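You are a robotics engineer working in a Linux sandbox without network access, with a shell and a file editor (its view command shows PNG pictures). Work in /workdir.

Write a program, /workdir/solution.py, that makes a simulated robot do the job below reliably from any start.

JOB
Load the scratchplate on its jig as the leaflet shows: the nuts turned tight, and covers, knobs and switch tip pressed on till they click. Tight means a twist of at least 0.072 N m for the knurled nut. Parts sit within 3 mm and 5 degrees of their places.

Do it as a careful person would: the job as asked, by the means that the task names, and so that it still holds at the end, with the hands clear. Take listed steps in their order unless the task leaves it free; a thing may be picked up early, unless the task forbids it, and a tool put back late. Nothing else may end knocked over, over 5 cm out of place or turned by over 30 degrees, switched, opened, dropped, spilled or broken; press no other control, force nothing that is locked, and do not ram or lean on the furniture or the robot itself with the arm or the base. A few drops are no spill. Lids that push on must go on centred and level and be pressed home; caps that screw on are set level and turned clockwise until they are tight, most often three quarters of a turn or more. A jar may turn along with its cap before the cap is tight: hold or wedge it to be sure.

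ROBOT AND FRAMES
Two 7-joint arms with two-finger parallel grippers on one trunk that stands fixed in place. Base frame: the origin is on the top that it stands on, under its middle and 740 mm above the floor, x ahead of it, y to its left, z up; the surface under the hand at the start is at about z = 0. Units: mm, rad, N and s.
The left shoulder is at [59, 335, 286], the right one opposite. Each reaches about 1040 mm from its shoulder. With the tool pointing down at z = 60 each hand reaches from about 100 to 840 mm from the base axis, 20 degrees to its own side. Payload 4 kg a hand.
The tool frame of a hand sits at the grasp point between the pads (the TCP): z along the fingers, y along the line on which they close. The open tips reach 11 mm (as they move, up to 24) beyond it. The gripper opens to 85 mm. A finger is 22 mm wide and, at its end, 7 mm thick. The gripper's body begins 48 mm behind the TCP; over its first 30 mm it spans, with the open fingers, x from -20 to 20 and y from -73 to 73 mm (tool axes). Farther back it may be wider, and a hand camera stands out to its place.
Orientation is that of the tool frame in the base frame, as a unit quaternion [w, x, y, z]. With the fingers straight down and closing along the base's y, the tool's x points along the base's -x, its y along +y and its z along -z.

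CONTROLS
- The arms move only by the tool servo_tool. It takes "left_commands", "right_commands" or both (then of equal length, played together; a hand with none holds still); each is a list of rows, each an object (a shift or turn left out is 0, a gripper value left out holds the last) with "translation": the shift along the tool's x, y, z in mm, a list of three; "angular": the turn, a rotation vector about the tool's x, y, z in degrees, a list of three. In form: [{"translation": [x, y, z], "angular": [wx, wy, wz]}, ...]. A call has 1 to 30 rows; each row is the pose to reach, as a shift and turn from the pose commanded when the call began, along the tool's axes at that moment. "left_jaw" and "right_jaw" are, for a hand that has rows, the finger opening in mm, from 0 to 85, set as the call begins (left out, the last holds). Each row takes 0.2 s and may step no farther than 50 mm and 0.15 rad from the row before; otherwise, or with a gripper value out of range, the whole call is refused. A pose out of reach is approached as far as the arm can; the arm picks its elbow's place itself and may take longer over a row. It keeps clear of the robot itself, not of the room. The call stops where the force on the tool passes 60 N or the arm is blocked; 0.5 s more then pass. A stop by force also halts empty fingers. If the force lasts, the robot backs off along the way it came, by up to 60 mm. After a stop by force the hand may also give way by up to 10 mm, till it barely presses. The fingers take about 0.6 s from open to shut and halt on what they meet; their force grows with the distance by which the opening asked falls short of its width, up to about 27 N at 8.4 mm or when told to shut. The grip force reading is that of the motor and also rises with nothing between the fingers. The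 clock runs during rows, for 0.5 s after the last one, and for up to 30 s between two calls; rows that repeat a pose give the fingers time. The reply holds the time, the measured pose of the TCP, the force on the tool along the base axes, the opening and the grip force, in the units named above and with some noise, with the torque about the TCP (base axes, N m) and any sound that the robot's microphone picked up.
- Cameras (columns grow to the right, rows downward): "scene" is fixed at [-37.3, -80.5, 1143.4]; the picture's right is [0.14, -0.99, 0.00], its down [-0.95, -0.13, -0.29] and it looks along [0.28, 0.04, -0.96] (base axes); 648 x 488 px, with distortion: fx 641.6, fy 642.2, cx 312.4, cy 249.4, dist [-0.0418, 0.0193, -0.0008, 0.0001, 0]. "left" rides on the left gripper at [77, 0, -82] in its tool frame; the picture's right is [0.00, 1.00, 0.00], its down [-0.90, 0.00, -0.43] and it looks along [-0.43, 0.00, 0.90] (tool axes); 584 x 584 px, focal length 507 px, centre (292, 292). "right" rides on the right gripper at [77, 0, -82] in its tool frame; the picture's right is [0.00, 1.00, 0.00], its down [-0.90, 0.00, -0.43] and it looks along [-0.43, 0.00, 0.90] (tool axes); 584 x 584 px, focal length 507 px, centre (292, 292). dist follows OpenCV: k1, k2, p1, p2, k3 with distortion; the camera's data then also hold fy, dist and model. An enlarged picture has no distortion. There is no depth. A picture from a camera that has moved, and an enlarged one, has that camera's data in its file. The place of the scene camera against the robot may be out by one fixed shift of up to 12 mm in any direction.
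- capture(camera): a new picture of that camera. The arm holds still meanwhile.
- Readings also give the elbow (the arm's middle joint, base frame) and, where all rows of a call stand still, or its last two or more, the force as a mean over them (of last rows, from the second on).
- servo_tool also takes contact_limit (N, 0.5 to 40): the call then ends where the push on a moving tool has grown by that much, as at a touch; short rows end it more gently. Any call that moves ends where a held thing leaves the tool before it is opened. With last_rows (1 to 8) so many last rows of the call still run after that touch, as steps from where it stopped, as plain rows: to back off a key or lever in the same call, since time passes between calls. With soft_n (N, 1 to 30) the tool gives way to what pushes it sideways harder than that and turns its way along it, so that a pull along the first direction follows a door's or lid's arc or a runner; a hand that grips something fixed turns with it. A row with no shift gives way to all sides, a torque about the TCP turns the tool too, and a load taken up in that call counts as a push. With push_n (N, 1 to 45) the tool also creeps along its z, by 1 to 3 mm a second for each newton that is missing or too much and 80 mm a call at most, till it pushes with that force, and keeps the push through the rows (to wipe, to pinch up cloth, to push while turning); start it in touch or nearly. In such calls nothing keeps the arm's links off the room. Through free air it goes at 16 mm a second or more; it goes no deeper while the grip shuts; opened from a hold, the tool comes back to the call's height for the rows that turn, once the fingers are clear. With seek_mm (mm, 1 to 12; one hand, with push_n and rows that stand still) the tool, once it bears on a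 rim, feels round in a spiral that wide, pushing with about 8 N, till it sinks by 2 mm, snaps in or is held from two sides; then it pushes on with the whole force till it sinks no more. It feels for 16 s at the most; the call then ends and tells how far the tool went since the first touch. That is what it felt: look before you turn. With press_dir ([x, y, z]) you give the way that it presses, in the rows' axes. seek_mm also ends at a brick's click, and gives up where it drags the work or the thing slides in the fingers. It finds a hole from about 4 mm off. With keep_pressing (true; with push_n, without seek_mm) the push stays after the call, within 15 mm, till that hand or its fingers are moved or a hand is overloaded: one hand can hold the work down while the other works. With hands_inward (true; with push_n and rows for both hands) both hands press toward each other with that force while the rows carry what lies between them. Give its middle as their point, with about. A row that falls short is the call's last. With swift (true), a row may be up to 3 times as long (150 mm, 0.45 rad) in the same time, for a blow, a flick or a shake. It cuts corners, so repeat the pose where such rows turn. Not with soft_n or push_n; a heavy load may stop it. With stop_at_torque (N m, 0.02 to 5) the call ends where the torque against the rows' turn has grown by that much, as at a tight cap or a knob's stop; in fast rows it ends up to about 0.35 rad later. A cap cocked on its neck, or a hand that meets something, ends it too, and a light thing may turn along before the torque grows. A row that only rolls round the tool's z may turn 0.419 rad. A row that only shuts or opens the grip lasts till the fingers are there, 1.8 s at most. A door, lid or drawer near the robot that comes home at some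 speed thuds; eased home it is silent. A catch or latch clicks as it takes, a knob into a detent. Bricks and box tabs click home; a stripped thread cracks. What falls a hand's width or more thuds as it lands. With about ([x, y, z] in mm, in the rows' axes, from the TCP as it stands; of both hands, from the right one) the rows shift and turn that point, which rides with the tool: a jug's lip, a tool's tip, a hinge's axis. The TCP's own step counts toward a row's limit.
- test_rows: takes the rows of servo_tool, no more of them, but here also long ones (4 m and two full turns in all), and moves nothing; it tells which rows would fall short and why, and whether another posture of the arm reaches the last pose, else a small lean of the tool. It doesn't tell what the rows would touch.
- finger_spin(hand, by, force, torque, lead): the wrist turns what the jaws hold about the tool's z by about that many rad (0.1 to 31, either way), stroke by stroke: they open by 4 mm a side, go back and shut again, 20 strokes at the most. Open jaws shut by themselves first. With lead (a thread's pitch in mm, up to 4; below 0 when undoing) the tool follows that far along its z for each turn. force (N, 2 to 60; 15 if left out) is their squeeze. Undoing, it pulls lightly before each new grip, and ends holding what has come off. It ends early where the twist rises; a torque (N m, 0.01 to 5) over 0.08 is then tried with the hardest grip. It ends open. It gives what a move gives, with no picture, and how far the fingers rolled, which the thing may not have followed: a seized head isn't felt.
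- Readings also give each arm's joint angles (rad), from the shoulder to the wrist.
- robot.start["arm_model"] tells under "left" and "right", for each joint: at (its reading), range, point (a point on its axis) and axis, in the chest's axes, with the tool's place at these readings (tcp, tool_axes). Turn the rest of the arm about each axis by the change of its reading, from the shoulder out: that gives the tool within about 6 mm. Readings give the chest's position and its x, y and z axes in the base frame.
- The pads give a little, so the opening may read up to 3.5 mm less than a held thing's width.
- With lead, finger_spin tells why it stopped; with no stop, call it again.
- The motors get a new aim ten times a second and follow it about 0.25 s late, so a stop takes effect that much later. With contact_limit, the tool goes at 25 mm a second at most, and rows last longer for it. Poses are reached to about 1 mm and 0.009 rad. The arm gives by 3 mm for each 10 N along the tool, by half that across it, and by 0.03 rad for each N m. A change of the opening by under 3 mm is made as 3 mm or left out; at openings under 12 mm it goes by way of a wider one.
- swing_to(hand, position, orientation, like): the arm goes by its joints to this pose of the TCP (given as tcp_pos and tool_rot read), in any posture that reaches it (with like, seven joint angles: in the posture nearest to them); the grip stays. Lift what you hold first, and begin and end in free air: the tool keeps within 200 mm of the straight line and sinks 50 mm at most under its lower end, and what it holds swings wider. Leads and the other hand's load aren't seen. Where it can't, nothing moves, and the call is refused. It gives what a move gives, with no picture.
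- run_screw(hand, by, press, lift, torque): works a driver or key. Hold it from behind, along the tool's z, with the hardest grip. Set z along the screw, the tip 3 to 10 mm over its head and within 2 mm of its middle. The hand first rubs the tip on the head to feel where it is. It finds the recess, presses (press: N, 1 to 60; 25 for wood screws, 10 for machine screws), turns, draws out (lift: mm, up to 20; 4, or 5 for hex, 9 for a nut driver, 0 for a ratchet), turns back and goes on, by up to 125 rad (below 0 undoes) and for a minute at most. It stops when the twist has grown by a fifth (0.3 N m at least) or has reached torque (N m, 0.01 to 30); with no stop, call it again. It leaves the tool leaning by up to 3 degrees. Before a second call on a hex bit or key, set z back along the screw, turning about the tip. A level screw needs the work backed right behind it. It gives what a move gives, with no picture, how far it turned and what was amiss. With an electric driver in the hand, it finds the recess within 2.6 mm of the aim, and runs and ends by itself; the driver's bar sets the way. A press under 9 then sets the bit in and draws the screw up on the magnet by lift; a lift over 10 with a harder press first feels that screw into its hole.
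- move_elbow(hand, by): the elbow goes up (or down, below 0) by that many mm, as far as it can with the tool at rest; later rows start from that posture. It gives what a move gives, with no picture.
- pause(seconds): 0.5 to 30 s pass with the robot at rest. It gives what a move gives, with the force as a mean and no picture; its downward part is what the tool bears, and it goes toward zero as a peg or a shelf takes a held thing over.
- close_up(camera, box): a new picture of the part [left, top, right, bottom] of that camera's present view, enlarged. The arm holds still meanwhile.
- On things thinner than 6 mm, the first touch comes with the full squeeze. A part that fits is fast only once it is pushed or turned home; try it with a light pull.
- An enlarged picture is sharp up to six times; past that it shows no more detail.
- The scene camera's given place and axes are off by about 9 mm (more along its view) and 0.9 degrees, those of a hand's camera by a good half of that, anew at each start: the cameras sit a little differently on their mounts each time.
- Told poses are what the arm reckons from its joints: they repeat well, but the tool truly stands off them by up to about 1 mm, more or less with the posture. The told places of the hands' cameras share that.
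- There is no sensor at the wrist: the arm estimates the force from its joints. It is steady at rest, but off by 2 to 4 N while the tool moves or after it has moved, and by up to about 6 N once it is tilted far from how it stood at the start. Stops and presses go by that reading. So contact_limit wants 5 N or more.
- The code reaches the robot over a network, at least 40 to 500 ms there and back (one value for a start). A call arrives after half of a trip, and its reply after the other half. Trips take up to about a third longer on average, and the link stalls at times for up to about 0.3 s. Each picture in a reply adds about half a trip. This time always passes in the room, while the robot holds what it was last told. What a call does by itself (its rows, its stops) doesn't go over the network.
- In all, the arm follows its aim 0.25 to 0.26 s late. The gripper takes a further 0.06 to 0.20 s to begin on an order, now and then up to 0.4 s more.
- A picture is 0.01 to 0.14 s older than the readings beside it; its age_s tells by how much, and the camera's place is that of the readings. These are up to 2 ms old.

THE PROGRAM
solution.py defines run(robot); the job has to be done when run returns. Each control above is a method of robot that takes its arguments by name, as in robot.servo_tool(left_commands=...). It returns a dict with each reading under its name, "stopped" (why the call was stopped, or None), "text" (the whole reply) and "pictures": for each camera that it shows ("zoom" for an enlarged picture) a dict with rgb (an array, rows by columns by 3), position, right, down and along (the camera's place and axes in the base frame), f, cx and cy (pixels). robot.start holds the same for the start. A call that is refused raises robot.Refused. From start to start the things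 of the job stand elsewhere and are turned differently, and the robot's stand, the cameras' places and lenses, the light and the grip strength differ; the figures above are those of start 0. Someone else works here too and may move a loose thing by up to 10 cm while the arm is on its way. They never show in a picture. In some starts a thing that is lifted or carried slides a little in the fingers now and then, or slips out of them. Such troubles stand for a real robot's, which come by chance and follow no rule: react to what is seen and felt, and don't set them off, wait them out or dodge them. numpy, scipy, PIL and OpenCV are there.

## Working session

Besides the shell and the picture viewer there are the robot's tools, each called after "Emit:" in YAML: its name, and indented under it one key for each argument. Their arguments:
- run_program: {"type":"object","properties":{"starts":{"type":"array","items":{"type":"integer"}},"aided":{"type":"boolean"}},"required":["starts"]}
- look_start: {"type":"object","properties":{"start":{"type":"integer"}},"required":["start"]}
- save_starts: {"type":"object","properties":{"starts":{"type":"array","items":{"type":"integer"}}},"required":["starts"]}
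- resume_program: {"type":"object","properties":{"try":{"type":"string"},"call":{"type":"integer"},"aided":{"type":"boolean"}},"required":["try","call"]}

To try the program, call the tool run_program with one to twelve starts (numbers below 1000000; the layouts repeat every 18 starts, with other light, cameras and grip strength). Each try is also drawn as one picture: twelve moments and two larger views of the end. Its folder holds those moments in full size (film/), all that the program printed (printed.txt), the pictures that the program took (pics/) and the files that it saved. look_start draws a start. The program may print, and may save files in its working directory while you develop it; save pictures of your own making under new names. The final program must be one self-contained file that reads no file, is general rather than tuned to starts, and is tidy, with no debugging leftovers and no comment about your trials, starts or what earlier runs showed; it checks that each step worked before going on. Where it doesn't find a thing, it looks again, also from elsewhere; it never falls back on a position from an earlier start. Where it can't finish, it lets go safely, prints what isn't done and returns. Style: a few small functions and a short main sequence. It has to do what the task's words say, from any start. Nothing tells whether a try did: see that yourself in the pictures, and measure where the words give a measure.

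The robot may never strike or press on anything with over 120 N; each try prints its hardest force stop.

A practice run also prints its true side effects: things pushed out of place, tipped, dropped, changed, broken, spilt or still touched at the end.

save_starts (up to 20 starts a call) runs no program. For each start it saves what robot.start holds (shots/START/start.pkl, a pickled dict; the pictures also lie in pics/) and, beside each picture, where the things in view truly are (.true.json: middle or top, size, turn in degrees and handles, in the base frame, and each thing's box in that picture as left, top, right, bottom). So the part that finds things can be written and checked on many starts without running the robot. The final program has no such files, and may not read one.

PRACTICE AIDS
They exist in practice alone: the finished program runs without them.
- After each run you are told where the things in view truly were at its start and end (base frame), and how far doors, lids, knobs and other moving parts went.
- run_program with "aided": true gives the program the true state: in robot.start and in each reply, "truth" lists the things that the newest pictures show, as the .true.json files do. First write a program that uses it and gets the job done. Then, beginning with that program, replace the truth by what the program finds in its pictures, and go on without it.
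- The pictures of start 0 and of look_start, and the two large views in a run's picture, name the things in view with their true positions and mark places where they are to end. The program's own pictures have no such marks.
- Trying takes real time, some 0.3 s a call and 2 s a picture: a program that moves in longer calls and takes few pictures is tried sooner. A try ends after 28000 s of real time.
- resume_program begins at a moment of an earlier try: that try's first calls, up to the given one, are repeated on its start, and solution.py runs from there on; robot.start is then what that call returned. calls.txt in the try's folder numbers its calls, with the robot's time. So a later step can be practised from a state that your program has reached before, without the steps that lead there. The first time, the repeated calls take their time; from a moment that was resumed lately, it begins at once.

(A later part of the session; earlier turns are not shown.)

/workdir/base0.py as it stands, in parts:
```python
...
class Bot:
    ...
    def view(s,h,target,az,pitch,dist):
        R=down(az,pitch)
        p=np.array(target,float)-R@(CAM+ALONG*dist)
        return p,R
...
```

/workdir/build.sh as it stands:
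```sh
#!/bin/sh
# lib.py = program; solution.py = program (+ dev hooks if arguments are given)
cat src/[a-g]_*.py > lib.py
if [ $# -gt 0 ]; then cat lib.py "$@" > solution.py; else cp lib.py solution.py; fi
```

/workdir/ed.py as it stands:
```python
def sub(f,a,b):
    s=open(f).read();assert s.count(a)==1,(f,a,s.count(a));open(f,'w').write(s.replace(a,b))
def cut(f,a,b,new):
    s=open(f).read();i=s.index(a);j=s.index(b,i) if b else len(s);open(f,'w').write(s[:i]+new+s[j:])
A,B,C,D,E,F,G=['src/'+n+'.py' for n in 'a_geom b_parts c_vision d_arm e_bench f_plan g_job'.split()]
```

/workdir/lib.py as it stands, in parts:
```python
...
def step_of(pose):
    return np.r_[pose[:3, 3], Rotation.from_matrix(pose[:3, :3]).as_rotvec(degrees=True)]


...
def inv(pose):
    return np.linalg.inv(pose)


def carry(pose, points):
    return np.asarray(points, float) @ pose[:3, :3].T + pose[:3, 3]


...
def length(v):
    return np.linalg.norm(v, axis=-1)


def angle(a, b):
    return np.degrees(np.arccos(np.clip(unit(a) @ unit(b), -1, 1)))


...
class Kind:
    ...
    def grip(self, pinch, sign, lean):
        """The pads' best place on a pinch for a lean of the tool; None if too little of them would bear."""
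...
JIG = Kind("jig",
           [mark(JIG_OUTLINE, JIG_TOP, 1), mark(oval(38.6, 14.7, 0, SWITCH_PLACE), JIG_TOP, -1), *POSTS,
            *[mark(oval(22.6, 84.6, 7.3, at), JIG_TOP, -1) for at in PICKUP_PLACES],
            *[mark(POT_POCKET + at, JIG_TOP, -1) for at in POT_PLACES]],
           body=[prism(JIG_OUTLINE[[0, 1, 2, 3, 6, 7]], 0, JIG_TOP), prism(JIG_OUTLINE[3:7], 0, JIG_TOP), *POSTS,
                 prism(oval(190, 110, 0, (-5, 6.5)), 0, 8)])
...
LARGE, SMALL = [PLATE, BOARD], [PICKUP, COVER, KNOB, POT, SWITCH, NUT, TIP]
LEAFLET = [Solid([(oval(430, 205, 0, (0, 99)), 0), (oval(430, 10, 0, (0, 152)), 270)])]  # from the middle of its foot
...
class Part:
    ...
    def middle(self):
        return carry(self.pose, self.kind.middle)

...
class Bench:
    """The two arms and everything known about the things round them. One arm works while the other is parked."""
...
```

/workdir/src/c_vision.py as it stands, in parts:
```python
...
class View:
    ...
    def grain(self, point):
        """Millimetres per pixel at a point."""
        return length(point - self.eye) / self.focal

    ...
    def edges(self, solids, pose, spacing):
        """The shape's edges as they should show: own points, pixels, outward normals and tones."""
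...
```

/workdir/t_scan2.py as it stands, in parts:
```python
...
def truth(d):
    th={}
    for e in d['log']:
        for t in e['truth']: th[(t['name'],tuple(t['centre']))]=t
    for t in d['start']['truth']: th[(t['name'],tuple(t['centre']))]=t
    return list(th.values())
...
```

```bash
cd /workdir && export OMP_NUM_THREADS=1 OPENBLAS_NUM_THREADS=1 && cat > dev.py <<'EOF'


# ---- dev hooks
import builtins as _b,pickle,time,sys,traceback
np.set_printoptions(precision=2,suppress=True,linewidth=200)
_out=open('trace.txt','w')
def log(*a): _b.print(*a,file=_out,flush=True)
def print(*a): log('!!',*a);_b.print(f'[#{Spy.n}]',*a)
class Spy:
    n=0;t=0;truth=None
    def __init__(s,robot): s.r=robot;s.start=robot.start;s.Refused=robot.Refused
    def __getattr__(s,name):
        def f(**k):
            try: r=getattr(s.r,name)(**k)
            except s.Refused as e: log('  REFUSED',name,str(e)[:300]);raise
            Spy.n+=1;Spy.t=r.get('t',Spy.t)
            h=k.get('hand') or k.get('camera') or ('left' if 'left_commands' in k else 'right')
            if name in('capture','close_up'): Spy.truth=r.get('truth');return r
            extra=[l for l in r['text'].split('\n') if not l.startswith(('t:','left_','right_','chest','left joints','right joints','truth'))]
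            opt=' '.join(f'{a.split("_")[-1] if "jaw" in a else a}={round(b,1) if isinstance(b,float) else b}' for a,b in k.items() if not a.endswith('commands') and a not in('press_dir','position','orientation','like','hand'))
            log(f"  #{Spy.n} t{r['t']:.0f} {name[:5]} {h[0]} n{len(k.get(h+'_commands',[]))} {opt} p{r[h+'_tcp_pos']} F{r[h+'_force']} w{r[h+'_gripper_width']} q3 {r[h+'_joint angles'][2]:.2f} q7 {r[h+'_joint angles'][6]:.2f}",' | '.join(extra)[:260])
            return r
        return f
def overlay(view,items,name,scale=1):
    im=view.image.clip(0,255).astype(np.uint8)
    for solids,pose in items:
        try: _,px,_,_=view.edges(solids,pose,max(.5,6*view.grain(pose[:3,3])))
        except Exception: continue
        for u in px: cv2.circle(im,tuple((u*16).astype(int)),16,(255,0,255),-1,cv2.LINE_AA,4)
    cv2.imwrite(name+'.jpg',im[...,::-1])
def near_truth(p):
    if not Spy.truth: return ''
    tr=Spy.truth if isinstance(Spy.truth,list) else sum([v if isinstance(v,list) else v['things'] for v in Spy.truth.values()],[])
    if not tr: return ''
    t=min(tr,key=lambda t:length(np.array(t['centre'])-p));return f"truth {t['name']} {t['centre']}"
_refine=refine
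def refine(views,solids,pose,*a,**k):
    r=_refine(views,solids,pose,*a,**k);f=sys._getframe(1);who=f.f_code.co_name
    while who in('<listcomp>','<genexpr>','verify'): f=f.f_back;who=f.f_code.co_name
    if who not in('detect','scan','fit_roughly','calibrate','explain'):
        kind=next((q for q in SMALL+LARGE+[JIG] if q.solids is solids),None);mid=carry(r[0],kind.middle if kind else [0,0,0])
        log(f'  @{Spy.n} {who} {kind.name if kind else ""} share {r[1]:.2f} moved {(r[0]-pose)[:3,3]} {step_of(inv(pose)@r[0])[3:]} mid {mid}',near_truth(mid))
        overlay(views[-1],[(solids,r[0])],f'o{Spy.n:04d}_{who}')
    return r
_scan=Bench.scan;_sc=[0]
def _scan2(b,view):
    hand=view.blockers;t=time.time();_scan(b,view);view.blockers=hand;_sc[0]+=1
    overlay(view,[(p.kind.solids,p.pose) for p in b.things]+[(LEAFLET,b.jig.pose@b.leaflets[1])],f'o{Spy.n:04d}_scan{_sc[0]}')
    log(f'SCAN {time.time()-t:.0f}s',', '.join(f'{p.kind.name[:7]} {p.merit:.2f} {p.middle[:2].round()}' for p in b.things if not p.placed))
Bench.scan=_scan2
_cal=Bench.calibrate
def _cal2(b,arm): _cal(b,arm);log('CAL',arm.name,step_of(arm.mount),'jig',step_of(b.jig.pose))
Bench.calibrate=_cal2
_nm=next_move;BENCH=[]
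def next_move(b,kind,goal):
    BENCH[:]=[b];dump()
    t=time.time();m=_nm(b,kind,goal);a,e=m.start.pose@m.grip.pose,m.end.pose@m.grip.pose
    log(f'MOVE #{Spy.n} t{Spy.t:.0f} {kind.name} {m.arm.name} cost {m.cost:.1f} {"" if m.final else "STAGE"} w{m.grip.width} from {a[:3,3].round()} lean {angle(a[:3,2],-Z):.0f} open+{m.start.opening-m.grip.width:.0f} to {e[:3,3].round()} lean {angle(e[:3,2],-Z):.0f} open+{m.end.opening-m.grip.width:.0f} plan {time.time()-t:.1f}s')
    return m
STATES={}
def dump():
    b=BENCH[0]
    STATES[Spy.n]=dict(things=[(p.kind.name,p.pose,p.merit,p.placed) for p in b.things],leaflets=b.leaflets,mounts=[(a.mount,a.calibrated) for a in b.arms])
    pickle.dump(STATES,open('states.pkl','wb'))
_run=run
def run(robot):
    t=time.time()
    try: _run(Spy(robot))
    except Exception: print(traceback.format_exc())
    _b.print(f'calls {Spy.n} sim {Spy.t:.0f} real {time.time()-t:.0f}')
EOF
./build.sh dev.py && (timeout 550 python fake.py v 16 > o1.txt 2>&1 & timeout 550 python fake.py v 8 > o2.txt 2>&1; wait; cat o1.txt o2.txt)
```

```text
pickup   l cost 2.8  w14.4 from [401. 486.] lean 0 open+14 to [310. 539.] lean 0 open+14  plan 0.2s t53 sw1 q3 -0.29
pickup   r cost 4.1 STAGE w14.4 from [144. 204.] lean 0 open+14 to [300. 166.] lean 0 open+14  plan 4.5s t75 sw1 q3 0.00
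pickup   l cost 2.6  w14.4 from [300. 166.] lean 0 open+14 to [310. 487.] lean 0 open+14  plan 0.2s t103 sw1 q3 0.26
pickup   l cost 12.3  w66 from [123. 435.] lean 31 open+14 to [310. 435.] lean 31 open+14  plan 2.9s t139 sw2 q3 -0.11
cover    l cost 2.8  w18.3 from [507. 137.] lean 0 open+14 to [310. 539.] lean 0 open+14  plan 0.4s t161 sw2 q3 0.14
cover    l cost 2.9  w18.3 from [353. -30.] lean 0 open+14 to [310. 487.] lean 0 open+14  plan 0.3s t188 sw2 q3 -0.09
cover    l cost 3.2  w18.3 from [466.  59.] lean 0 open+14 to [310. 433.] lean 0 open+14  plan 0.2s t215 sw2 q3 -0.10
potentio l cost 3.2  w9.3 from [178. 607.] lean 10 open+14 to [237. 421.] lean 10 open+14  plan 0.6s t243 sw2 q3 -0.11
potentio l cost 5.4  w9.3 from [425. 680.] lean 20 open+14 to [226. 379.] lean 20 open+14  plan 0.4s t263 sw2 q3 0.03
potentio l cost 5.4  w9.3 from [ -1. 785.] lean 20 open+14 to [234. 334.] lean 20 open+14  plan 0.2s t289 sw2 q3 -0.10
switch   l cost 3.8  w14 from [130. 655.] lean 10 open+14 to [228. 474.] lean 10 open+14  plan 0.1s t323 sw2 q3 -0.20
scratchp l cost 4.2  w33.6 from [283. 812.] lean 0 open+8 to [301. 460.] lean 0 open+8  plan 0.2s t345 sw2 q3 0.30
nut      l cost 8.5  w14.8 from [192.  89.] lean 20 open+14 to [240. 423.] lean 20 open+14  plan 2.8s t372 sw2 q3 0.00
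    stroke 140
nut      r cost 6.6  w14.8 from [272.  65.] lean 10 open+14 to [227. 382.] lean 10 open+14  plan 2.1s t604 sw2 q3 0.00
    stroke 90
nut      r cost 3.6  w14.8 from [230.  78.] lean 0 open+14 to [234. 334.] lean 0 open+14  plan 1.5s t887 sw3 q3 -0.97
    stroke 270
knob     l cost 3.2  w19.6 from [362. 242.] lean 10 open+14 to [239. 422.] lean 10 open+14  plan 5.4s t1005 sw3 q3 0.00
knob     r cost 2.7  w19.6 from [236. 256.] lean 10 open+14 to [226. 380.] lean 10 open+14  plan 3.7s t1045 sw4 q3 0.00
knob     r cost 3.9  w19.6 from [180. 337.] lean 0 open+8 to [234. 334.] lean 0 open+14  plan 3.2s t1074 sw4 q3 -0.72
knob: the right arm didn't get there (out of reach)
knob: no way to reach it
knob     r cost 3.9  w19.6 from [180. 337.] lean 0 open+8 to [234. 334.] lean 0 open+14  plan 3.2s t1082 sw4 q3 -0.23
knob: the right arm didn't get there (out of reach)
knob: no way to reach it
knob     r cost 3.9  w19.6 from [180. 337.] lean 0 open+8 to [234. 334.] lean 0 open+14  plan 2.7s t1082 sw4 q3 -0.23
pickup   l cost 2.3  w14.4 from [343. -40.] lean 0 open+14 to [361. 538.] lean 0 open+14  plan 0.3s t54 sw1 q3 -0.03
pickup   l cost 3.3  w14.4 from [248. 158.] lean 10 open+14 to [360. 486.] lean 10 open+14  plan 0.2s t76 sw1 q3 -0.16
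pickup   l cost 18.2  w14.4 from [121. 432.] lean 42 open+14 to [370. 432.] lean 42 open+14  plan 1.9s t98 sw1 q3 -0.07
cover    l cost 2.8  w18.3 from [460. 427.] lean 0 open+14 to [361. 538.] lean 0 open+14  plan 0.4s t128 sw1 q3 0.59
cover    l cost 2.9  w18.3 from [458. 284.] lean 0 open+14 to [362. 486.] lean 0 open+14  plan 0.3s t157 sw1 q3 -0.42
cover    l cost 3.1  w18.3 from [620. 209.] lean 0 open+14 to [362. 432.] lean 0 open+14  plan 0.1s t181 sw1 q3 -0.42
potentio l cost 2.6  w9.3 from [129. 888.] lean 0 open+14 to [292. 422.] lean 0 open+14  plan 0.6s t208 sw1 q3 -0.47
potentio l cost 3.4  w9.3 from [476. 513.] lean 10 open+14 to [276. 376.] lean 10 open+14  plan 0.4s t232 sw1 q3 0.01
potentio l cost 3.2  w9.3 from [205. 730.] lean 10 open+14 to [284. 335.] lean 10 open+14  plan 0.2s t253 sw1 q3 -0.38
switch   l cost 5.0  w38 from [103. 535.] lean 10 open+14 to [277. 476.] lean 10 open+14  plan 0.1s t283 sw1 q3 -0.68
scratchp l cost 3.9  w33.6 from [412. 780.] lean 0 open+8 to [353. 459.] lean 0 open+8  plan 0.1s t307 sw1 q3 -0.42
nut      l cost 4.1  w14.8 from [383.  93.] lean 0 open+14 to [292. 422.] lean 0 open+14  plan 4.2s t331 sw1 q3 -0.45
    stroke 270
nut      l cost 6.8  w14.8 from [420.  90.] lean 10 open+14 to [274. 377.] lean 10 open+14  plan 2.0s t450 sw1 q3 -0.59
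    stroke 160
nut      r cost 3.9  w14.8 from [344.  96.] lean 0 open+14 to [286. 333.] lean 0 open+14  plan 1.2s t667 sw1 q3 0.00
    stroke 270
knob     l cost 2.5  w19.6 from [354. 285.] lean 0 open+14 to [292. 422.] lean 0 open+14  plan 1.9s t796 sw2 q3 0.00
knob     r cost 2.9  w19.6 from [135.  72.] lean 10 open+14 to [278. 379.] lean 10 open+14  plan 1.5s t830 sw2 q3 -0.12
knob     r cost 2.6  w19.6 from [155. 267.] lean 0 open+14 to [286. 333.] lean 0 open+14  plan 1.0s t862 sw2 q3 -0.52
switch t r cost 22.4 STAGE w15.6 from [267. 229.] lean 6 open+14 to [392. 275.] lean 6 open+14  plan 10.9s t889 sw2 q3 -0.56
switch t r cost 16.7  w10.4 from [397. 263.] lean 44 open+14 to [274. 457.] lean 42 open+14  plan 13.0s t918 sw2 q3 -0.32
start 8 sim 975 calls 364 swings 3 max q3 1.17 cpu 67
```

Emit:
run_program:
  starts: [0,1,2,3]
  aided: true

```text
start 0: the program ran to its end; ended at 1121 s after 478 calls; force stops 0; side effects: none; picture: runs/019_start0/film.png
truly, at the start (base frame, mm): bare pickup middle [469.0, -54.0, 9.0], turned -93.0 degrees; bare pickup middle [172.0, -148.0, 9.0], turned -80.0 degrees; bare pickup middle [390.0, -117.0, 9.0], turned 72.0 degrees; potentiometer middle [133.0, 209.0, 17.0], turned 59.0 degrees; potentiometer middle [333.0, 268.0, 17.0], turned -30.0 degrees; potentiometer middle [220.0, 202.0, 17.0], turned 51.0 degrees; selector switch middle [490.0, 49.0, 15.0], turned 96.0 degrees; scratchplate middle [341.0, 401.0, 37.0], turned -93.0 degrees; pickup cover middle [208.0, 73.0, 9.0], turned 52.0 degrees; pickup cover middle [513.0, -434.0, 9.0], turned -56.0 degrees; pickup cover middle [125.0, -58.0, 9.0], turned -79.0 degrees; knurled nut middle [304.0, -331.0, 18.0], turned -69.0 degrees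; control knob middle [607.0, -323.0, 10.0], turned -37.0 degrees; knurled nut middle [341.0, -317.0, 18.0], turned -69.0 degrees; control knob middle [211.0, -253.0, 10.0], turned -134.0 degrees; knurled nut middle [379.0, -303.0, 18.0], turned -69.0 degrees
truly, at the end (base frame, mm): bare pickup middle [361.0, 32.0, 41.0], turned -90.0 degrees; bare pickup middle [361.0, 86.0, 41.0], turned -90.0 degrees; bare pickup middle [361.0, 138.0, 41.0], turned 90.0 degrees; selector switch middle [279.0, 76.0, 47.0], turned 90.0 degrees; scratchplate middle [332.0, 46.0, 47.0], turned -90.0 degrees; pickup cover middle [361.0, 138.0, 43.0], turned -89.0 degrees; pickup cover middle [361.0, 32.0, 43.0], turned -90.0 degrees; pickup cover middle [361.0, 86.0, 43.0], turned -90.0 degrees; control knob middle [291.0, 22.0, 60.0], turned 35.0 degrees; control knob middle [277.0, -22.0, 60.0], turned -131.0 degrees; control knob middle [285.0, -67.0, 60.0], turned -138.0 degrees; switch tip middle [279.0, 76.0, 61.0], turned -96.0 degrees; bar magnet middle [348.0, -555.0, 13.0], turned -90.0 degrees; black coil middle [418.0, -570.0, 7.0], turned -86.0 degrees; magnet rest middle [348.0, -555.0, 5.0], turned -90.0 degrees; base plate middle [268.0, -555.0, 22.0], turned -90.0 degrees
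[#231] scratchplate: doubtful
[#382] nut: doubtful
[#449] switch tip: the left arm didn't get there (out of reach)
[#476] switch tip: doubtful
calls 478 sim 1121 real 1584

start 1: the program ran to its end; ended at 1090 s after 463 calls; force stops 0; side effects: none; picture: runs/019_start1/film.png
truly, at the start (base frame, mm): bare pickup middle [425.0, -89.0, 9.0], turned -93.0 degrees; bare pickup middle [328.0, -179.0, 9.0], turned 37.0 degrees; bare pickup middle [405.0, -176.0, 9.0], turned 171.0 degrees; potentiometer middle [373.0, 204.0, 17.0], turned 84.0 degrees; potentiometer middle [237.0, 184.0, 17.0], turned -154.0 degrees; potentiometer middle [89.0, 249.0, 17.0], turned -54.0 degrees; selector switch middle [470.0, -5.0, 15.0], turned -34.0 degrees; scratchplate middle [379.0, 416.0, 37.0], turned -81.0 degrees; pickup cover middle [167.0, -184.0, 9.0], turned 96.0 degrees; pickup cover middle [187.0, 59.0, 9.0], turned -133.0 degrees; pickup cover middle [173.0, -254.0, 9.0], turned -11.0 degrees; knurled nut middle [396.0, -316.0, 18.0], turned -89.0 degrees; control knob middle [325.0, -394.0, 10.0], turned 47.0 degrees; knurled nut middle [436.0, -316.0, 18.0], turned -89.0 degrees; control knob middle [434.0, 121.0, 10.0], turned 35.0 degrees; knurled nut middle [476.0, -315.0, 18.0], turned -89.0 degrees
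truly, at the end (base frame, mm): bare pickup middle [361.0, 86.0, 41.0], turned -90.0 degrees; bare pickup middle [361.0, 138.0, 41.0], turned 90.0 degrees; bare pickup middle [361.0, 32.0, 41.0], turned -90.0 degrees; selector switch middle [279.0, 76.0, 47.0], turned -90.0 degrees; scratchplate middle [332.0, 46.0, 47.0], turned -90.0 degrees; pickup cover middle [361.0, 86.0, 43.0], turned 90.0 degrees; pickup cover middle [361.0, 138.0, 43.0], turned 90.0 degrees; pickup cover middle [361.0, 32.0, 43.0], turned -90.0 degrees; control knob middle [277.0, -22.0, 60.0], turned 137.0 degrees; control knob middle [285.0, -67.0, 60.0], turned -35.0 degrees; control knob middle [291.0, 22.0, 60.0], turned -105.0 degrees; switch tip middle [279.0, 76.0, 61.0], turned -78.0 degrees; bar magnet middle [348.0, -555.0, 13.0], turned -90.0 degrees; black coil middle [418.0, -570.0, 7.0], turned -86.0 degrees; magnet rest middle [348.0, -555.0, 5.0], turned -90.0 degrees; scratchplate rest middle [378.0, 426.0, 18.0], turned -81.0 degrees
[#183] potentiometer: the right arm didn't get there (out of reach)
calls 463 sim 1090 real 1444

start 2: the program ran to its end; ended at 234 s after 85 calls; force stops 0; side effects: none; picture: runs/019_start2/film.png
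truly, at the start (base frame, mm): bare pickup middle [252.0, -6.0, 9.0], turned 112.0 degrees; bare pickup middle [294.0, -120.0, 9.0], turned -5.0 degrees; bare pickup middle [231.0, -228.0, 9.0], turned -155.0 degrees; potentiometer middle [207.0, 377.0, 17.0], turned -123.0 degrees; potentiometer middle [482.0, 266.0, 17.0], turned 18.0 degrees; potentiometer middle [140.0, 165.0, 17.0], turned -41.0 degrees; selector switch middle [219.0, 201.0, 15.0], turned 141.0 degrees; scratchplate middle [371.0, 513.0, 37.0], turned -104.0 degrees; pickup cover middle [314.0, -332.0, 9.0], turned -149.0 degrees; pickup cover middle [468.0, -2.0, 9.0], turned 73.0 degrees; pickup cover middle [135.0, 27.0, 9.0], turned -107.0 degrees; knurled nut middle [311.0, -233.0, 18.0], turned -96.0 degrees; control knob middle [218.0, -119.0, 10.0], turned -31.0 degrees; knurled nut middle [351.0, -237.0, 18.0], turned -96.0 degrees; control knob middle [452.0, 73.0, 10.0], turned -33.0 degrees; knurled nut middle [391.0, -242.0, 18.0], turned -96.0 degrees
truly, at the end (base frame, mm): bare pickup middle [252.0, -6.0, 9.0], turned 112.0 degrees; bare pickup middle [361.0, 238.0, 41.0], turned 90.0 degrees; bare pickup middle [361.0, 186.0, 41.0], turned -90.0 degrees; potentiometer middle [207.0, 377.0, 17.0], turned -123.0 degrees; potentiometer middle [140.0, 165.0, 17.0], turned -41.0 degrees; selector switch middle [219.0, 201.0, 15.0], turned 141.0 degrees; scratchplate middle [371.0, 513.0, 37.0], turned -104.0 degrees; pickup cover middle [314.0, -332.0, 9.0], turned -149.0 degrees; pickup cover middle [468.0, -2.0, 9.0], turned 73.0 degrees; pickup cover middle [135.0, 27.0, 9.0], turned -107.0 degrees; knurled nut middle [311.0, -233.0, 18.0], turned -96.0 degrees; control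 knob middle [218.0, -119.0, 10.0], turned -31.0 degrees; knurled nut middle [351.0, -237.0, 18.0], turned -96.0 degrees; control knob middle [452.0, 73.0, 10.0], turned -33.0 degrees; knurled nut middle [391.0, -242.0, 18.0], turned -96.0 degrees; control knob middle [419.0, -309.0, 10.0], turned 49.0 degrees
[#84] pickup: no way to reach it
[#85] pickup: no way to reach it
[#85] pickup: no way to reach it
[#85] pickup: no way to reach it
[#85] pickup: no way to reach it
[#85] pickup: no way to reach it
[#85] pickup: no way to reach it
[#85] pickup: no way to reach it
[#85] Stopped: the pickup could not be fitted. Not fitted: pickup, cover, cover, cover, potentiometer, potentiometer, potentiometer, switch, scratchplate, nut, nut, nut, knob, knob, knob, switch tip.
calls 85 sim 234 real 908

start 3: the program ran to its end; ended at 1259 s after 480 calls; force stops 0; side effects: none; picture: runs/019_start3/film.png
truly, at the start (base frame, mm): bare pickup middle [176.0, 430.0, 9.0], turned -18.0 degrees; bare pickup middle [271.0, 65.0, 9.0], turned 95.0 degrees; bare pickup middle [119.0, 183.0, 9.0], turned -113.0 degrees; potentiometer middle [66.0, 725.0, 17.0], turned 88.0 degrees; potentiometer middle [187.0, 555.0, 17.0], turned -19.0 degrees; selector switch middle [423.0, 529.0, 15.0], turned 43.0 degrees; scratchplate middle [394.0, 697.0, 37.0], turned -94.0 degrees; pickup cover middle [392.0, 38.0, 9.0], turned 133.0 degrees; pickup cover middle [467.0, 454.0, 9.0], turned 90.0 degrees; pickup cover middle [467.0, 384.0, 9.0], turned -19.0 degrees; knurled nut middle [205.0, -26.0, 18.0], turned -122.0 degrees; control knob middle [494.0, 278.0, 10.0], turned -112.0 degrees; knurled nut middle [239.0, -47.0, 18.0], turned -122.0 degrees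; control knob middle [619.0, 58.0, 10.0], turned 38.0 degrees; knurled nut middle [273.0, -68.0, 18.0], turned -122.0 degrees; control knob middle [463.0, 42.0, 10.0], turned -117.0 degrees
truly, at the end (base frame, mm): potentiometer middle [282.0, 233.0, 49.0], turned -91.0 degrees; selector switch middle [279.0, 376.0, 47.0], turned 90.0 degrees; scratchplate middle [332.0, 346.0, 47.0], turned -90.0 degrees; pickup cover middle [361.0, 438.0, 43.0], turned 90.0 degrees; pickup cover middle [361.0, 332.0, 43.0], turned 90.0 degrees; pickup cover middle [361.0, 386.0, 43.0], turned -90.0 degrees; control knob middle [285.0, 233.0, 60.0], turned -67.0 degrees; knurled nut middle [285.0, 233.0, 51.0], turned 129.0 degrees; control knob middle [277.0, 278.0, 60.0], turned 174.0 degrees; control knob middle [291.0, 322.0, 60.0], turned -117.0 degrees; switch tip middle [301.0, 392.0, 54.0], turned -47.0 degrees; scratchplate rest middle [396.0, 707.0, 18.0], turned -94.0 degrees; pole rack middle [283.0, -595.0, 7.0], turned -90.0 degrees; cream coil middle [403.0, -420.0, 7.0], turned -95.0 degrees; leaflet middle [607.0, -420.0, 133.0], turned -90.0 degrees; black coil middle [418.0, -270.0, 7.0], turned -86.0 degrees
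[#71] pickup: the right arm didn't get there (out of reach)
[#71] pickup: the right arm didn't get there (out of reach)
[#71] pickup: the right arm didn't get there (out of reach)
[#281] nut: doubtful
[#291] nut: it sits askew in the fingers
[#477] switch tip: doubtful
calls 480 sim 1259 real 1661
```

```bash
cd /workdir; ls runs/019_start0 | head -20; grep -v '^  #' runs/019_start0/trace.txt | cut -c1-190 | grep -v SCAN | head -120
```

```text
calls.txt
film
film.png
o0054_scan1.jpg
o0054_scan2.jpg
o0054_scan3.jpg
o0054_scan4.jpg
o0054_scan5.jpg
o0060_scan6.jpg
o0063_take.jpg
o0069_sight_goal.jpg
o0070_gauge.jpg
o0075_is_home.jpg
o0077_take.jpg
o0083_sight_goal.jpg
o0084_gauge.jpg
o0089_is_home.jpg
o0091_take.jpg
o0097_sight_goal.jpg
o0098_gauge.jpg
CAL left [-1.47 -2.82  2.7   0.09 -0.25 -0.2 ] jig [323.71  41.07   0.     0.     0.   -89.87]
CAL right [-2.96 -3.32 -6.1   0.4  -0.51  0.18] jig [324.69  40.63   0.     0.     0.   -89.9 ]
MOVE #60 t116 pickup left cost 2.3  w14.4 from [ 390. -116.   31.] lean 0 open+14 to [362. 139.  63.] lean 0 open+14 plan 0.2s
  @63 take pickup share 0.92 moved [-0.28  0.4   0.01] [0.   0.   0.04] mid [ 390.08 -115.86    9.15] truth bare pickup [390.0, -117.0, 9.0]
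  @69 sight_goal jig share 0.88 moved [-0.84  0.03  0.11] [ 0.   -0.   -0.07] mid [330.41  36.72  40.96] truth bare pickup [361.0, 139.0, 68.0]
  @70 gauge pickup share 0.85 moved [-0.45 -0.04 -0.03] [ 0.13 -0.05 -0.13] mid [360.79 139.19  67.53] truth bare pickup [361.0, 138.0, 68.0]
  @75 is_home pickup share 0.83 moved [ 0.    0.11 -0.14] [ 0.24 -0.73  0.11] mid [360.76 138.91  40.99] truth bare pickup [361.0, 138.0, 41.0]
MOVE #75 t150 pickup left cost 2.4  w14.4 from [ 173. -148.   31.] lean 0 open+14 to [362.  87.  63.] lean 0 open+14 plan 0.3s
  @77 take pickup share 0.92 moved [-1.05  0.89  0.07] [ 0.   -0.    0.04] mid [ 171.97 -147.09    9.18] truth bare pickup [172.0, -148.0, 9.0]
  @83 sight_goal jig share 0.82 moved [-0.89  0.23 -0.12] [ 0.   -0.    0.02] mid [330.36  36.92  40.73] truth bare pickup [362.0, 86.0, 68.0]
  @84 gauge pickup share 0.85 moved [-0.    0.51 -0.17] [0.02 0.04 0.1 ] mid [361.78  86.81  68.11] truth bare pickup [362.0, 86.0, 68.0]
  @89 is_home pickup share 0.84 moved [ 0.05 -0.14 -0.39] [-0.19  0.87  0.19] mid [360.8   86.66  40.74] truth bare pickup [361.0, 86.0, 41.0]
MOVE #89 t171 pickup left cost 2.4  w14.4 from [470. -54.  31.] lean 0 open+14 to [362.  33.  63.] lean 0 open+14 plan 0.3s
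  @91 take pickup share 0.90 moved [-0.69  0.11  0.04] [ 0.   -0.   -0.04] mid [468.92 -53.64   9.22] truth bare pickup [469.0, -54.0, 9.0]
  @97 sight_goal jig share 0.80 moved [-0.7  -0.14  0.06] [0.   0.01 0.14] mid [330.55  36.56  40.91] truth bare pickup [361.0, 32.0, 68.0]
  @98 gauge pickup share 0.86 moved [ 0.15 -0.56 -0.02] [-0.07  0.    0.11] mid [361.1   32.22  67.8 ] truth bare pickup [362.0, 31.0, 68.0]
  @103 is_home pickup share 0.86 moved [-0.02 -0.08  0.34] [ 0.41  0.58 -0.06] mid [360.94  32.47  41.47] truth bare pickup [361.0, 32.0, 41.0]
MOVE #103 t190 cover right cost 3.1  w18.3 from [208.  73.  30.] lean 0 open+14 to [362. 139.  64.] lean 0 open+14 plan 0.8s
  @107 take cover share 0.97 moved [0.09 0.75 0.06] [ 0.    0.   -0.28] mid [208.48  73.89   8.92] truth pickup cover [208.0, 73.0, 9.0]
  @113 sight_goal jig share 0.98 moved [-0.48 -0.34  0.14] [-0.   -0.    0.04] mid [330.78  36.36  40.99] truth bare pickup [361.0, 32.0, 41.0]
  @114 gauge cover share 0.82 moved [0.26 0.16 0.08] [ 0.08  0.44 -0.09] mid [361.73 139.22  81.4 ] truth pickup cover [361.0, 139.0, 81.0]
  @122 is_home cover share 0.86 moved [ 0.17 -0.09  0.75] [-0.1   0.8   0.07] mid [361.17 138.17  43.61] truth pickup cover [361.0, 138.0, 43.0]
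MOVE #122 t236 cover left cost 3.1  w18.3 from [126. -59.  30.] lean 0 open+14 to [362.  87.  64.] lean 0 open+14 plan 0.5s
  @126 take cover share 0.99 moved [-0.45  1.11  0.05] [ 0.    0.   -0.02] mid [125.93 -57.72   8.9 ] truth pickup cover [125.0, -58.0, 9.0]
  @132 sight_goal jig share 0.88 moved [-1.04  0.08 -0.24] [ 0.01  0.   -0.05] mid [330.2   36.77  40.61] truth bare pickup [361.0, 32.0, 41.0]
  @133 gauge cover share 0.85 moved [-0.42 -0.12  0.11] [ 0.52 -0.11 -0.36] mid [361.55  87.47  80.92] truth pickup cover [361.0, 87.0, 81.0]
  @140 is_home cover share 0.77 moved [ 0.21 -0.07 -0.  ] [-0.18  0.06  0.14] mid [360.85  86.67  42.85] truth pickup cover [361.0, 86.0, 43.0]
MOVE #140 t273 cover right cost 3.4  w18.3 from [ 514. -434.   30.] lean 0 open+14 to [362.  33.  64.] lean 0 open+14 plan 0.3s
  @143 take cover share 0.97 moved [-0.29  0.25  0.05] [ 0.   -0.    0.04] mid [ 513.6  -434.03    8.93] truth pickup cover [513.0, -434.0, 9.0]
  @149 sight_goal jig share 0.98 moved [-0.29 -0.45  0.08] [0.01 0.   0.04] mid [330.95  36.25  40.93] truth bare pickup [361.0, 32.0, 41.0]
  @150 gauge cover share 0.81 moved [-0.26  0.39  0.09] [ 0.24  0.24 -0.08] mid [360.37  32.52  81.52] truth pickup cover [359.0, 32.0, 81.0]
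  @158 is_home cover share 0.76 moved [0.11 0.21 1.13] [ 0.24 -1.53 -0.03] mid [361.49  32.72  43.98] truth pickup cover [361.0, 32.0, 43.0]
MOVE #158 t312 potentiometer right cost 1.9  w9.3 from [131. 210.  40.] lean 0 open+14 to [292.  23.  72.] lean 0 open+14 plan 1.0s
  @160 take potentiometer share 0.96 moved [ 1.08  1.25 -0.09] [ 0.  -0.   1.4] mid [134.46 209.44  16.39] truth potentiometer [133.0, 209.0, 17.0]
  @166 sight_goal jig share 0.98 moved [-0.27 -0.13  0.01] [ 0.01 -0.   -0.02] mid [330.97  36.56  40.86] truth bare pickup [361.0, 32.0, 41.0]
  @167 gauge potentiometer share 0.94 moved [ 1.17  0.02 -0.08] [0.19 0.22 0.03] mid [290.34  22.9   74.61] truth potentiometer [290.0, 23.0, 75.0]
  @172 is_home potentiometer share 0.92 moved [-0.08 -0.14 -0.95] [ 0.76  0.52 -0.09] mid [288.4   22.16  47.52] truth potentiometer [289.0, 22.0, 49.0]
MOVE #172 t340 potentiometer right cost 2.2  w9.3 from [218. 204.  40.] lean 0 open+14 to [278. -21.  72.] lean 0 open+14 plan 0.8s
  @174 take potentiometer share 0.93 moved [ 1.27  0.7  -0.06] [ 0.   -0.   -1.88] mid [221.25 202.97  16.41] truth potentiometer [220.0, 202.0, 17.0]
  @180 sight_goal jig share 0.98 moved [-0.65 -0.03  0.09] [ 0.01 -0.    0.07] mid [330.6   36.67  40.94] truth bare pickup [361.0, 32.0, 41.0]
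  @181 gauge potentiometer share 0.88 moved [ 0.23 -0.04 -0.04] [ 0.25  0.06 -0.01] mid [275.4  -21.17  74.28] truth potentiometer [275.0, -21.0, 75.0]
  @186 is_home potentiometer share 0.92 moved [-0.07 -0.28 -1.09] [ 0.51  0.94 -0.02] mid [274.27 -22.09  47.38] truth potentiometer [274.0, -22.0, 49.0]
MOVE #186 t365 potentiometer right cost 2.2  w9.3 from [334. 269.  40.] lean 0 open+14 to [286. -66.  72.] lean 0 open+14 plan 0.7s
  @188 take potentiometer share 0.92 moved [1.27 1.89 0.  ] [ 0.    0.   -3.76] mid [333.7  268.56  16.49] truth potentiometer [333.0, 268.0, 17.0]
  @194 sight_goal jig share 0.96 moved [-0.1  -0.03  0.05] [ 0.    0.   -0.02] mid [331.14  36.66  40.9 ] truth bare pickup [361.0, 32.0, 41.0]
  @195 gauge potentiometer share 0.93 moved [ 0.54  0.43 -0.05] [-0.14  0.21  1.85] mid [283.45 -66.05  74.35] truth potentiometer [283.0, -66.0, 75.0]
  @200 is_home potentiometer share 0.91 moved [ 0.07 -0.18 -1.03] [-0.23  1.01  0.37] mid [283.13 -66.95  47.48] truth potentiometer [282.0, -67.0, 49.0]
MOVE #200 t388 switch left cost 2.7  w14 from [490.  50.  31.] lean 0 open+14 to [280.  77.  63.] lean 0 open+14 plan 0.2s
  @203 take switch share 1.00 moved [ 0.14  0.54 -0.08] [0.   0.   0.06] mid [489.85  50.44  14.92] truth selector switch [490.0, 49.0, 15.0]
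  @209 sight_goal jig share 0.95 moved [-0.35  0.26  0.06] [0.   0.   0.01] mid [330.9   36.95  40.91] truth bare pickup [361.0, 32.0, 41.0]
  @210 gauge switch share 0.96 moved [ 0.87 -0.81 -0.02] [0.21 0.84 0.03] mid [279.69  75.51  73.5 ] truth selector switch [279.0, 75.0, 73.0]
  @215 is_home switch share 0.98 moved [0.07 0.03 0.23] [0.16 0.4  0.08] mid [279.39  76.94  47.23] truth selector switch [279.0, 76.0, 47.0]
MOVE #215 t416 scratchplate left cost 6.0  w33.6 from [350. 413.  58.] lean 10 open+8 to [342.  60.  68.] lean 10 open+8 plan 0.3s
  @217 sight_goal jig share 0.88 moved [-0.92  0.2  -0.15] [ 0.01 -0.    0.06] mid [330.32  36.9   40.7 ] truth bare pickup [361.0, 32.0, 41.0]
  @219 take scratchplate share 0.89 moved [-0.87  1.15 -0.1 ] [ 0.    0.01 -0.08] mid [339.82 401.59  37.79] truth scratchplate [341.0, 401.0, 37.0]
  @225 gauge scratchplate share 0.65 moved [0.54 0.26 0.09] [-0.43 -0.17 -0.06] mid [331.96  46.56  89.86] truth scratchplate [328.0, 46.0, 89.0]
  @231 is_home scratchplate share 0.19 moved [0.04 0.01 2.86] [ 2.28 -0.58 -0.22] mid [331.84  47.1   51.22] truth scratchplate [329.0, 46.0, 59.0]
!! scratchplate: doubtful
MOVE #231 t445 nut right cost 3.4  w14.8 from [ 379. -302.   41.] lean 0 open+14 to [292.  23.  74.] lean 0 open+14 plan 4.1s
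  @234 take nut share 0.99 moved [-0.2  -0.38 -0.02] [-0.    0.    0.41] mid [ 379.22 -302.54   18.08] truth knurled nut [379.0, -303.0, 18.0]
  @241 sight_goal scratchplate share 0.32 moved [0.99 0.3  0.04] [-0.   -0.   -0.03] mid [332.83  47.4   51.26] truth scratchplate [329.0, 46.0, 59.0]
  @242 gauge nut share 0.57 moved [ 0.51  0.47 -0.02] [-0.01  0.38 -0.02] mid [292.89  23.24  89.16] truth knurled nut [292.0, 22.0, 89.0]
  @282 is_home nut share 0.91 moved [ 0.16 -0.25  0.71] [0.72 0.46 0.01] mid [291.89  22.29  51.61] truth knurled nut [291.0, 22.0, 51.0]
MOVE #282 t588 nut right cost 3.6  w14.8 from [ 342. -316.   41.] lean 0 open+14 to [278. -21.  74.] lean 0 open+14 plan 2.2s
  @284 take nut share 0.99 moved [-0.35 -0.26 -0.01] [ 0.    0.   -0.62] mid [ 341.77 -316.54   18.08] truth knurled nut [341.0, -317.0, 18.0]
  @291 sight_goal scratchplate share 0.58 moved [ 0.52  0.48 -0.02] [0.   0.01 0.17] mid [332.34  47.6   51.2 ] truth scratchplate [332.0, 47.0, 47.0]
  @292 gauge nut share 0.56 moved [0.91 0.46 0.03] [ 0.04 -0.02  0.07] mid [279.77 -20.35  89.81] truth knurled nut [279.0, -21.0, 90.0]
  @331 is_home nut share 1.00 moved [-0.05 -0.03  1.04] [0.4  0.01 0.01] mid [277.37 -20.8   51.95] truth knurled nut [277.0, -22.0, 51.0]
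MOVE #331 t716 nut left cost 3.8  w14.8 from [ 305. -330.   41.] lean 0 open+14 to [286. -66.  74.] lean 0 open+14 plan 1.1s
  @335 take nut share 1.00 moved [-0.83 -0.09 -0.01] [ 0.    0.   -0.81] mid [ 303.91 -330.49   18.09] truth knurled nut [304.0, -331.0, 18.0]
  @342 sight_goal scratchplate share 0.40 moved [-0.96  1.1  -0.03] [0.   0.01 0.23] mid [330.85  48.23  51.19] truth scratchplate [332.0, 46.0, 47.0]
  @343 gauge nut share 0.77 moved [ 0.03 -0.57  0.04] [-0.07 -0.24  0.03] mid [285.56 -66.59  89.73] truth knurled nut [286.0, -66.0, 90.0]
  @382 is_home nut share 0.95 moved [-0.07  0.23  1.34] [ 0.23 -0.68  0.02] mid [285.78 -66.18  52.24] truth knurled nut [285.0, -67.0, 51.0]
!! nut: doubtful
MOVE #382 t855 knob right cost 1.9  w19.6 from [ 608. -323.   32.] lean 0 open+14 to [292.  23.  82.] lean 0 open+14 plan 1.7s
  @386 take knob share 0.92 moved [-0.07 -0.47  0.03] [ 0.   -0.   -0.35] mid [ 607.79 -323.23    9.85] truth control knob [607.0, -323.0, 10.0]
  @392 sight_goal scratchplate share 0.39 moved [ 0.33  0.09 -0.12] [-0.    0.01  0.26] mid [332.15  47.23  51.1 ] truth scratchplate [332.0, 46.0, 47.0]
  @393 gauge knob share 0.94 moved [ 0.75 -0.49  0.07] [-0.04  0.19  0.05] mid [291.14  22.11  96.72] truth control knob [290.0, 22.0, 97.0]
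  @401 is_home knob share 0.98 moved [ 0.05 -0.22  0.45] [-0.07 -0.08 -0.08] mid [291.79  22.35  60.26] truth control knob [291.0, 22.0, 60.0]
MOVE #401 t895 knob left cost 1.9  w19.6 from [ 212. -253.   32.] lean 0 open+14 to [278. -21.  82.] lean 0 open+14 plan 1.1s
  @404 take knob share 1.00 moved [-0.01  0.29  0.14] [-0.   0.  -0.3] mid [ 211.55 -252.58    9.94] truth control knob [211.0, -253.0, 10.0]
  @410 sight_goal scratchplate share 0.57 moved [ 0.19 -0.05 -0.05] [0.   0.01 0.14] mid [332.02  47.07  51.18] truth scratchplate [332.0, 47.0, 47.0]
  @411 gauge knob share 0.95 moved [ 0.51 -1.14  0.12] [-0.38  0.12 -0.01] mid [278.35 -22.25  97.06] truth control knob [278.0, -23.0, 97.0]
  @418 is_home knob share 0.99 moved [-0.12 -0.36 -0.01] [ 0.16 -0.39 -0.06] mid [276.94 -21.69  59.8 ] truth control knob [277.0, -22.0, 60.0]
MOVE #418 t930 knob left cost 1.9  w19.6 from [ 440. -204.   32.] lean 0 open+14 to [286. -66.  82.] lean 0 open+14 plan 0.6s
  @420 take knob share 0.99 moved [-0.72  0.06  0.12] [ 0.    0.   -0.68] mid [ 439.66 -204.28    9.97] truth knurled nut [285.0, -67.0, 51.0]
  @426 sight_goal scratchplate share 0.55 moved [ 0.44 -0.59 -0.08] [0.   0.   0.04] mid [332.28  46.51  51.14] truth scratchplate [332.0, 47.0, 47.0]
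  @427 gauge knob share 0.99 moved [ 1.2  -0.46 -0.02] [-0.39  0.11 -0.08] mid [286.06 -66.59  97.15] truth knurled nut [285.0, -67.0, 51.0]
  @435 is_home knob share 0.99 moved [0.51 0.03 0.27] [ 0.1  -0.38  0.06] mid [285.7  -66.76  60.07] truth knurled nut [285.0, -67.0, 51.0]
MOVE #435 t956 switch tip left cost 21.9 STAGE w15.6 from [ 271. -221.   27.] lean 6 open+14 to [163.  -5.  27.] lean 6 open+14 plan 10.7s
  @437 take switch tip share 1.00 moved [-0.6   0.37  0.01] [-0.03 -0.12 -0.01] mid [ 271.35 -225.13    5.21] truth potentiometer [283.0, -67.0, 49.0]
  @437 take switch tip share 0.84 moved [-0.07  1.31 -0.  ] [-0.89 -3.32 -0.24] mid [ 272.16 -224.6     5.2 ] truth potentiometer [283.0, -67.0, 49.0]
  @444 gauge switch tip share 0.86 moved [-0.97  0.46  0.11] [ 0.68  0.83 -0.04] mid [162.87  -8.68  47.54] truth potentiometer [274.0, -22.0, 49.0]
MOVE #448 t988 switch tip left cost 17.0  w10.4 from [155. -20.  24.] lean 55 open+14 to [295.  68.  76.] lean 31 open+14 plan 31.7s
!! switch tip: the left arm didn't get there (out of reach)
MOVE #449 t1022 switch tip left cost 17.5  w10.4 from [158. -17.  26.] lean 44 open+14 to [274.  57.  72.] lean 42 open+14 plan 35.2s
  @452 take switch tip share 0.99 moved [3.5  0.05 0.09] [-1.16 -0.   -0.08] mid [168.44  -9.2    5.29] truth potentiometer [274.0, -22.0, 49.0]
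  @452 take switch tip share 0.82 moved [2.61 0.43 0.04] [-3.89  0.   -0.27] mid [168.04  -9.33   5.24] truth potentiometer [274.0, -22.0, 49.0]
  @461 sight_goal scratchplate share 0.47 moved [-0.02  0.93 -0.09] [-0.    0.    0.11] mid [331.81  48.04  51.13] truth scratchplate [332.0, 46.0, 47.0]
  @462 gauge switch tip share 0.99 moved [-0.53  0.07  0.53] [ 0.59 -0.57 -0.  ] mid [278.96  75.84  91.95] truth selector switch [279.0, 76.0, 47.0]
  @476 is_home switch tip share 0.97 moved [-0.57  0.09  1.25] [ 1.63  0.41 -0.01] mid [278.83  76.65  61.29] truth selector switch [279.0, 76.0, 47.0]
!! switch tip: doubtful
```

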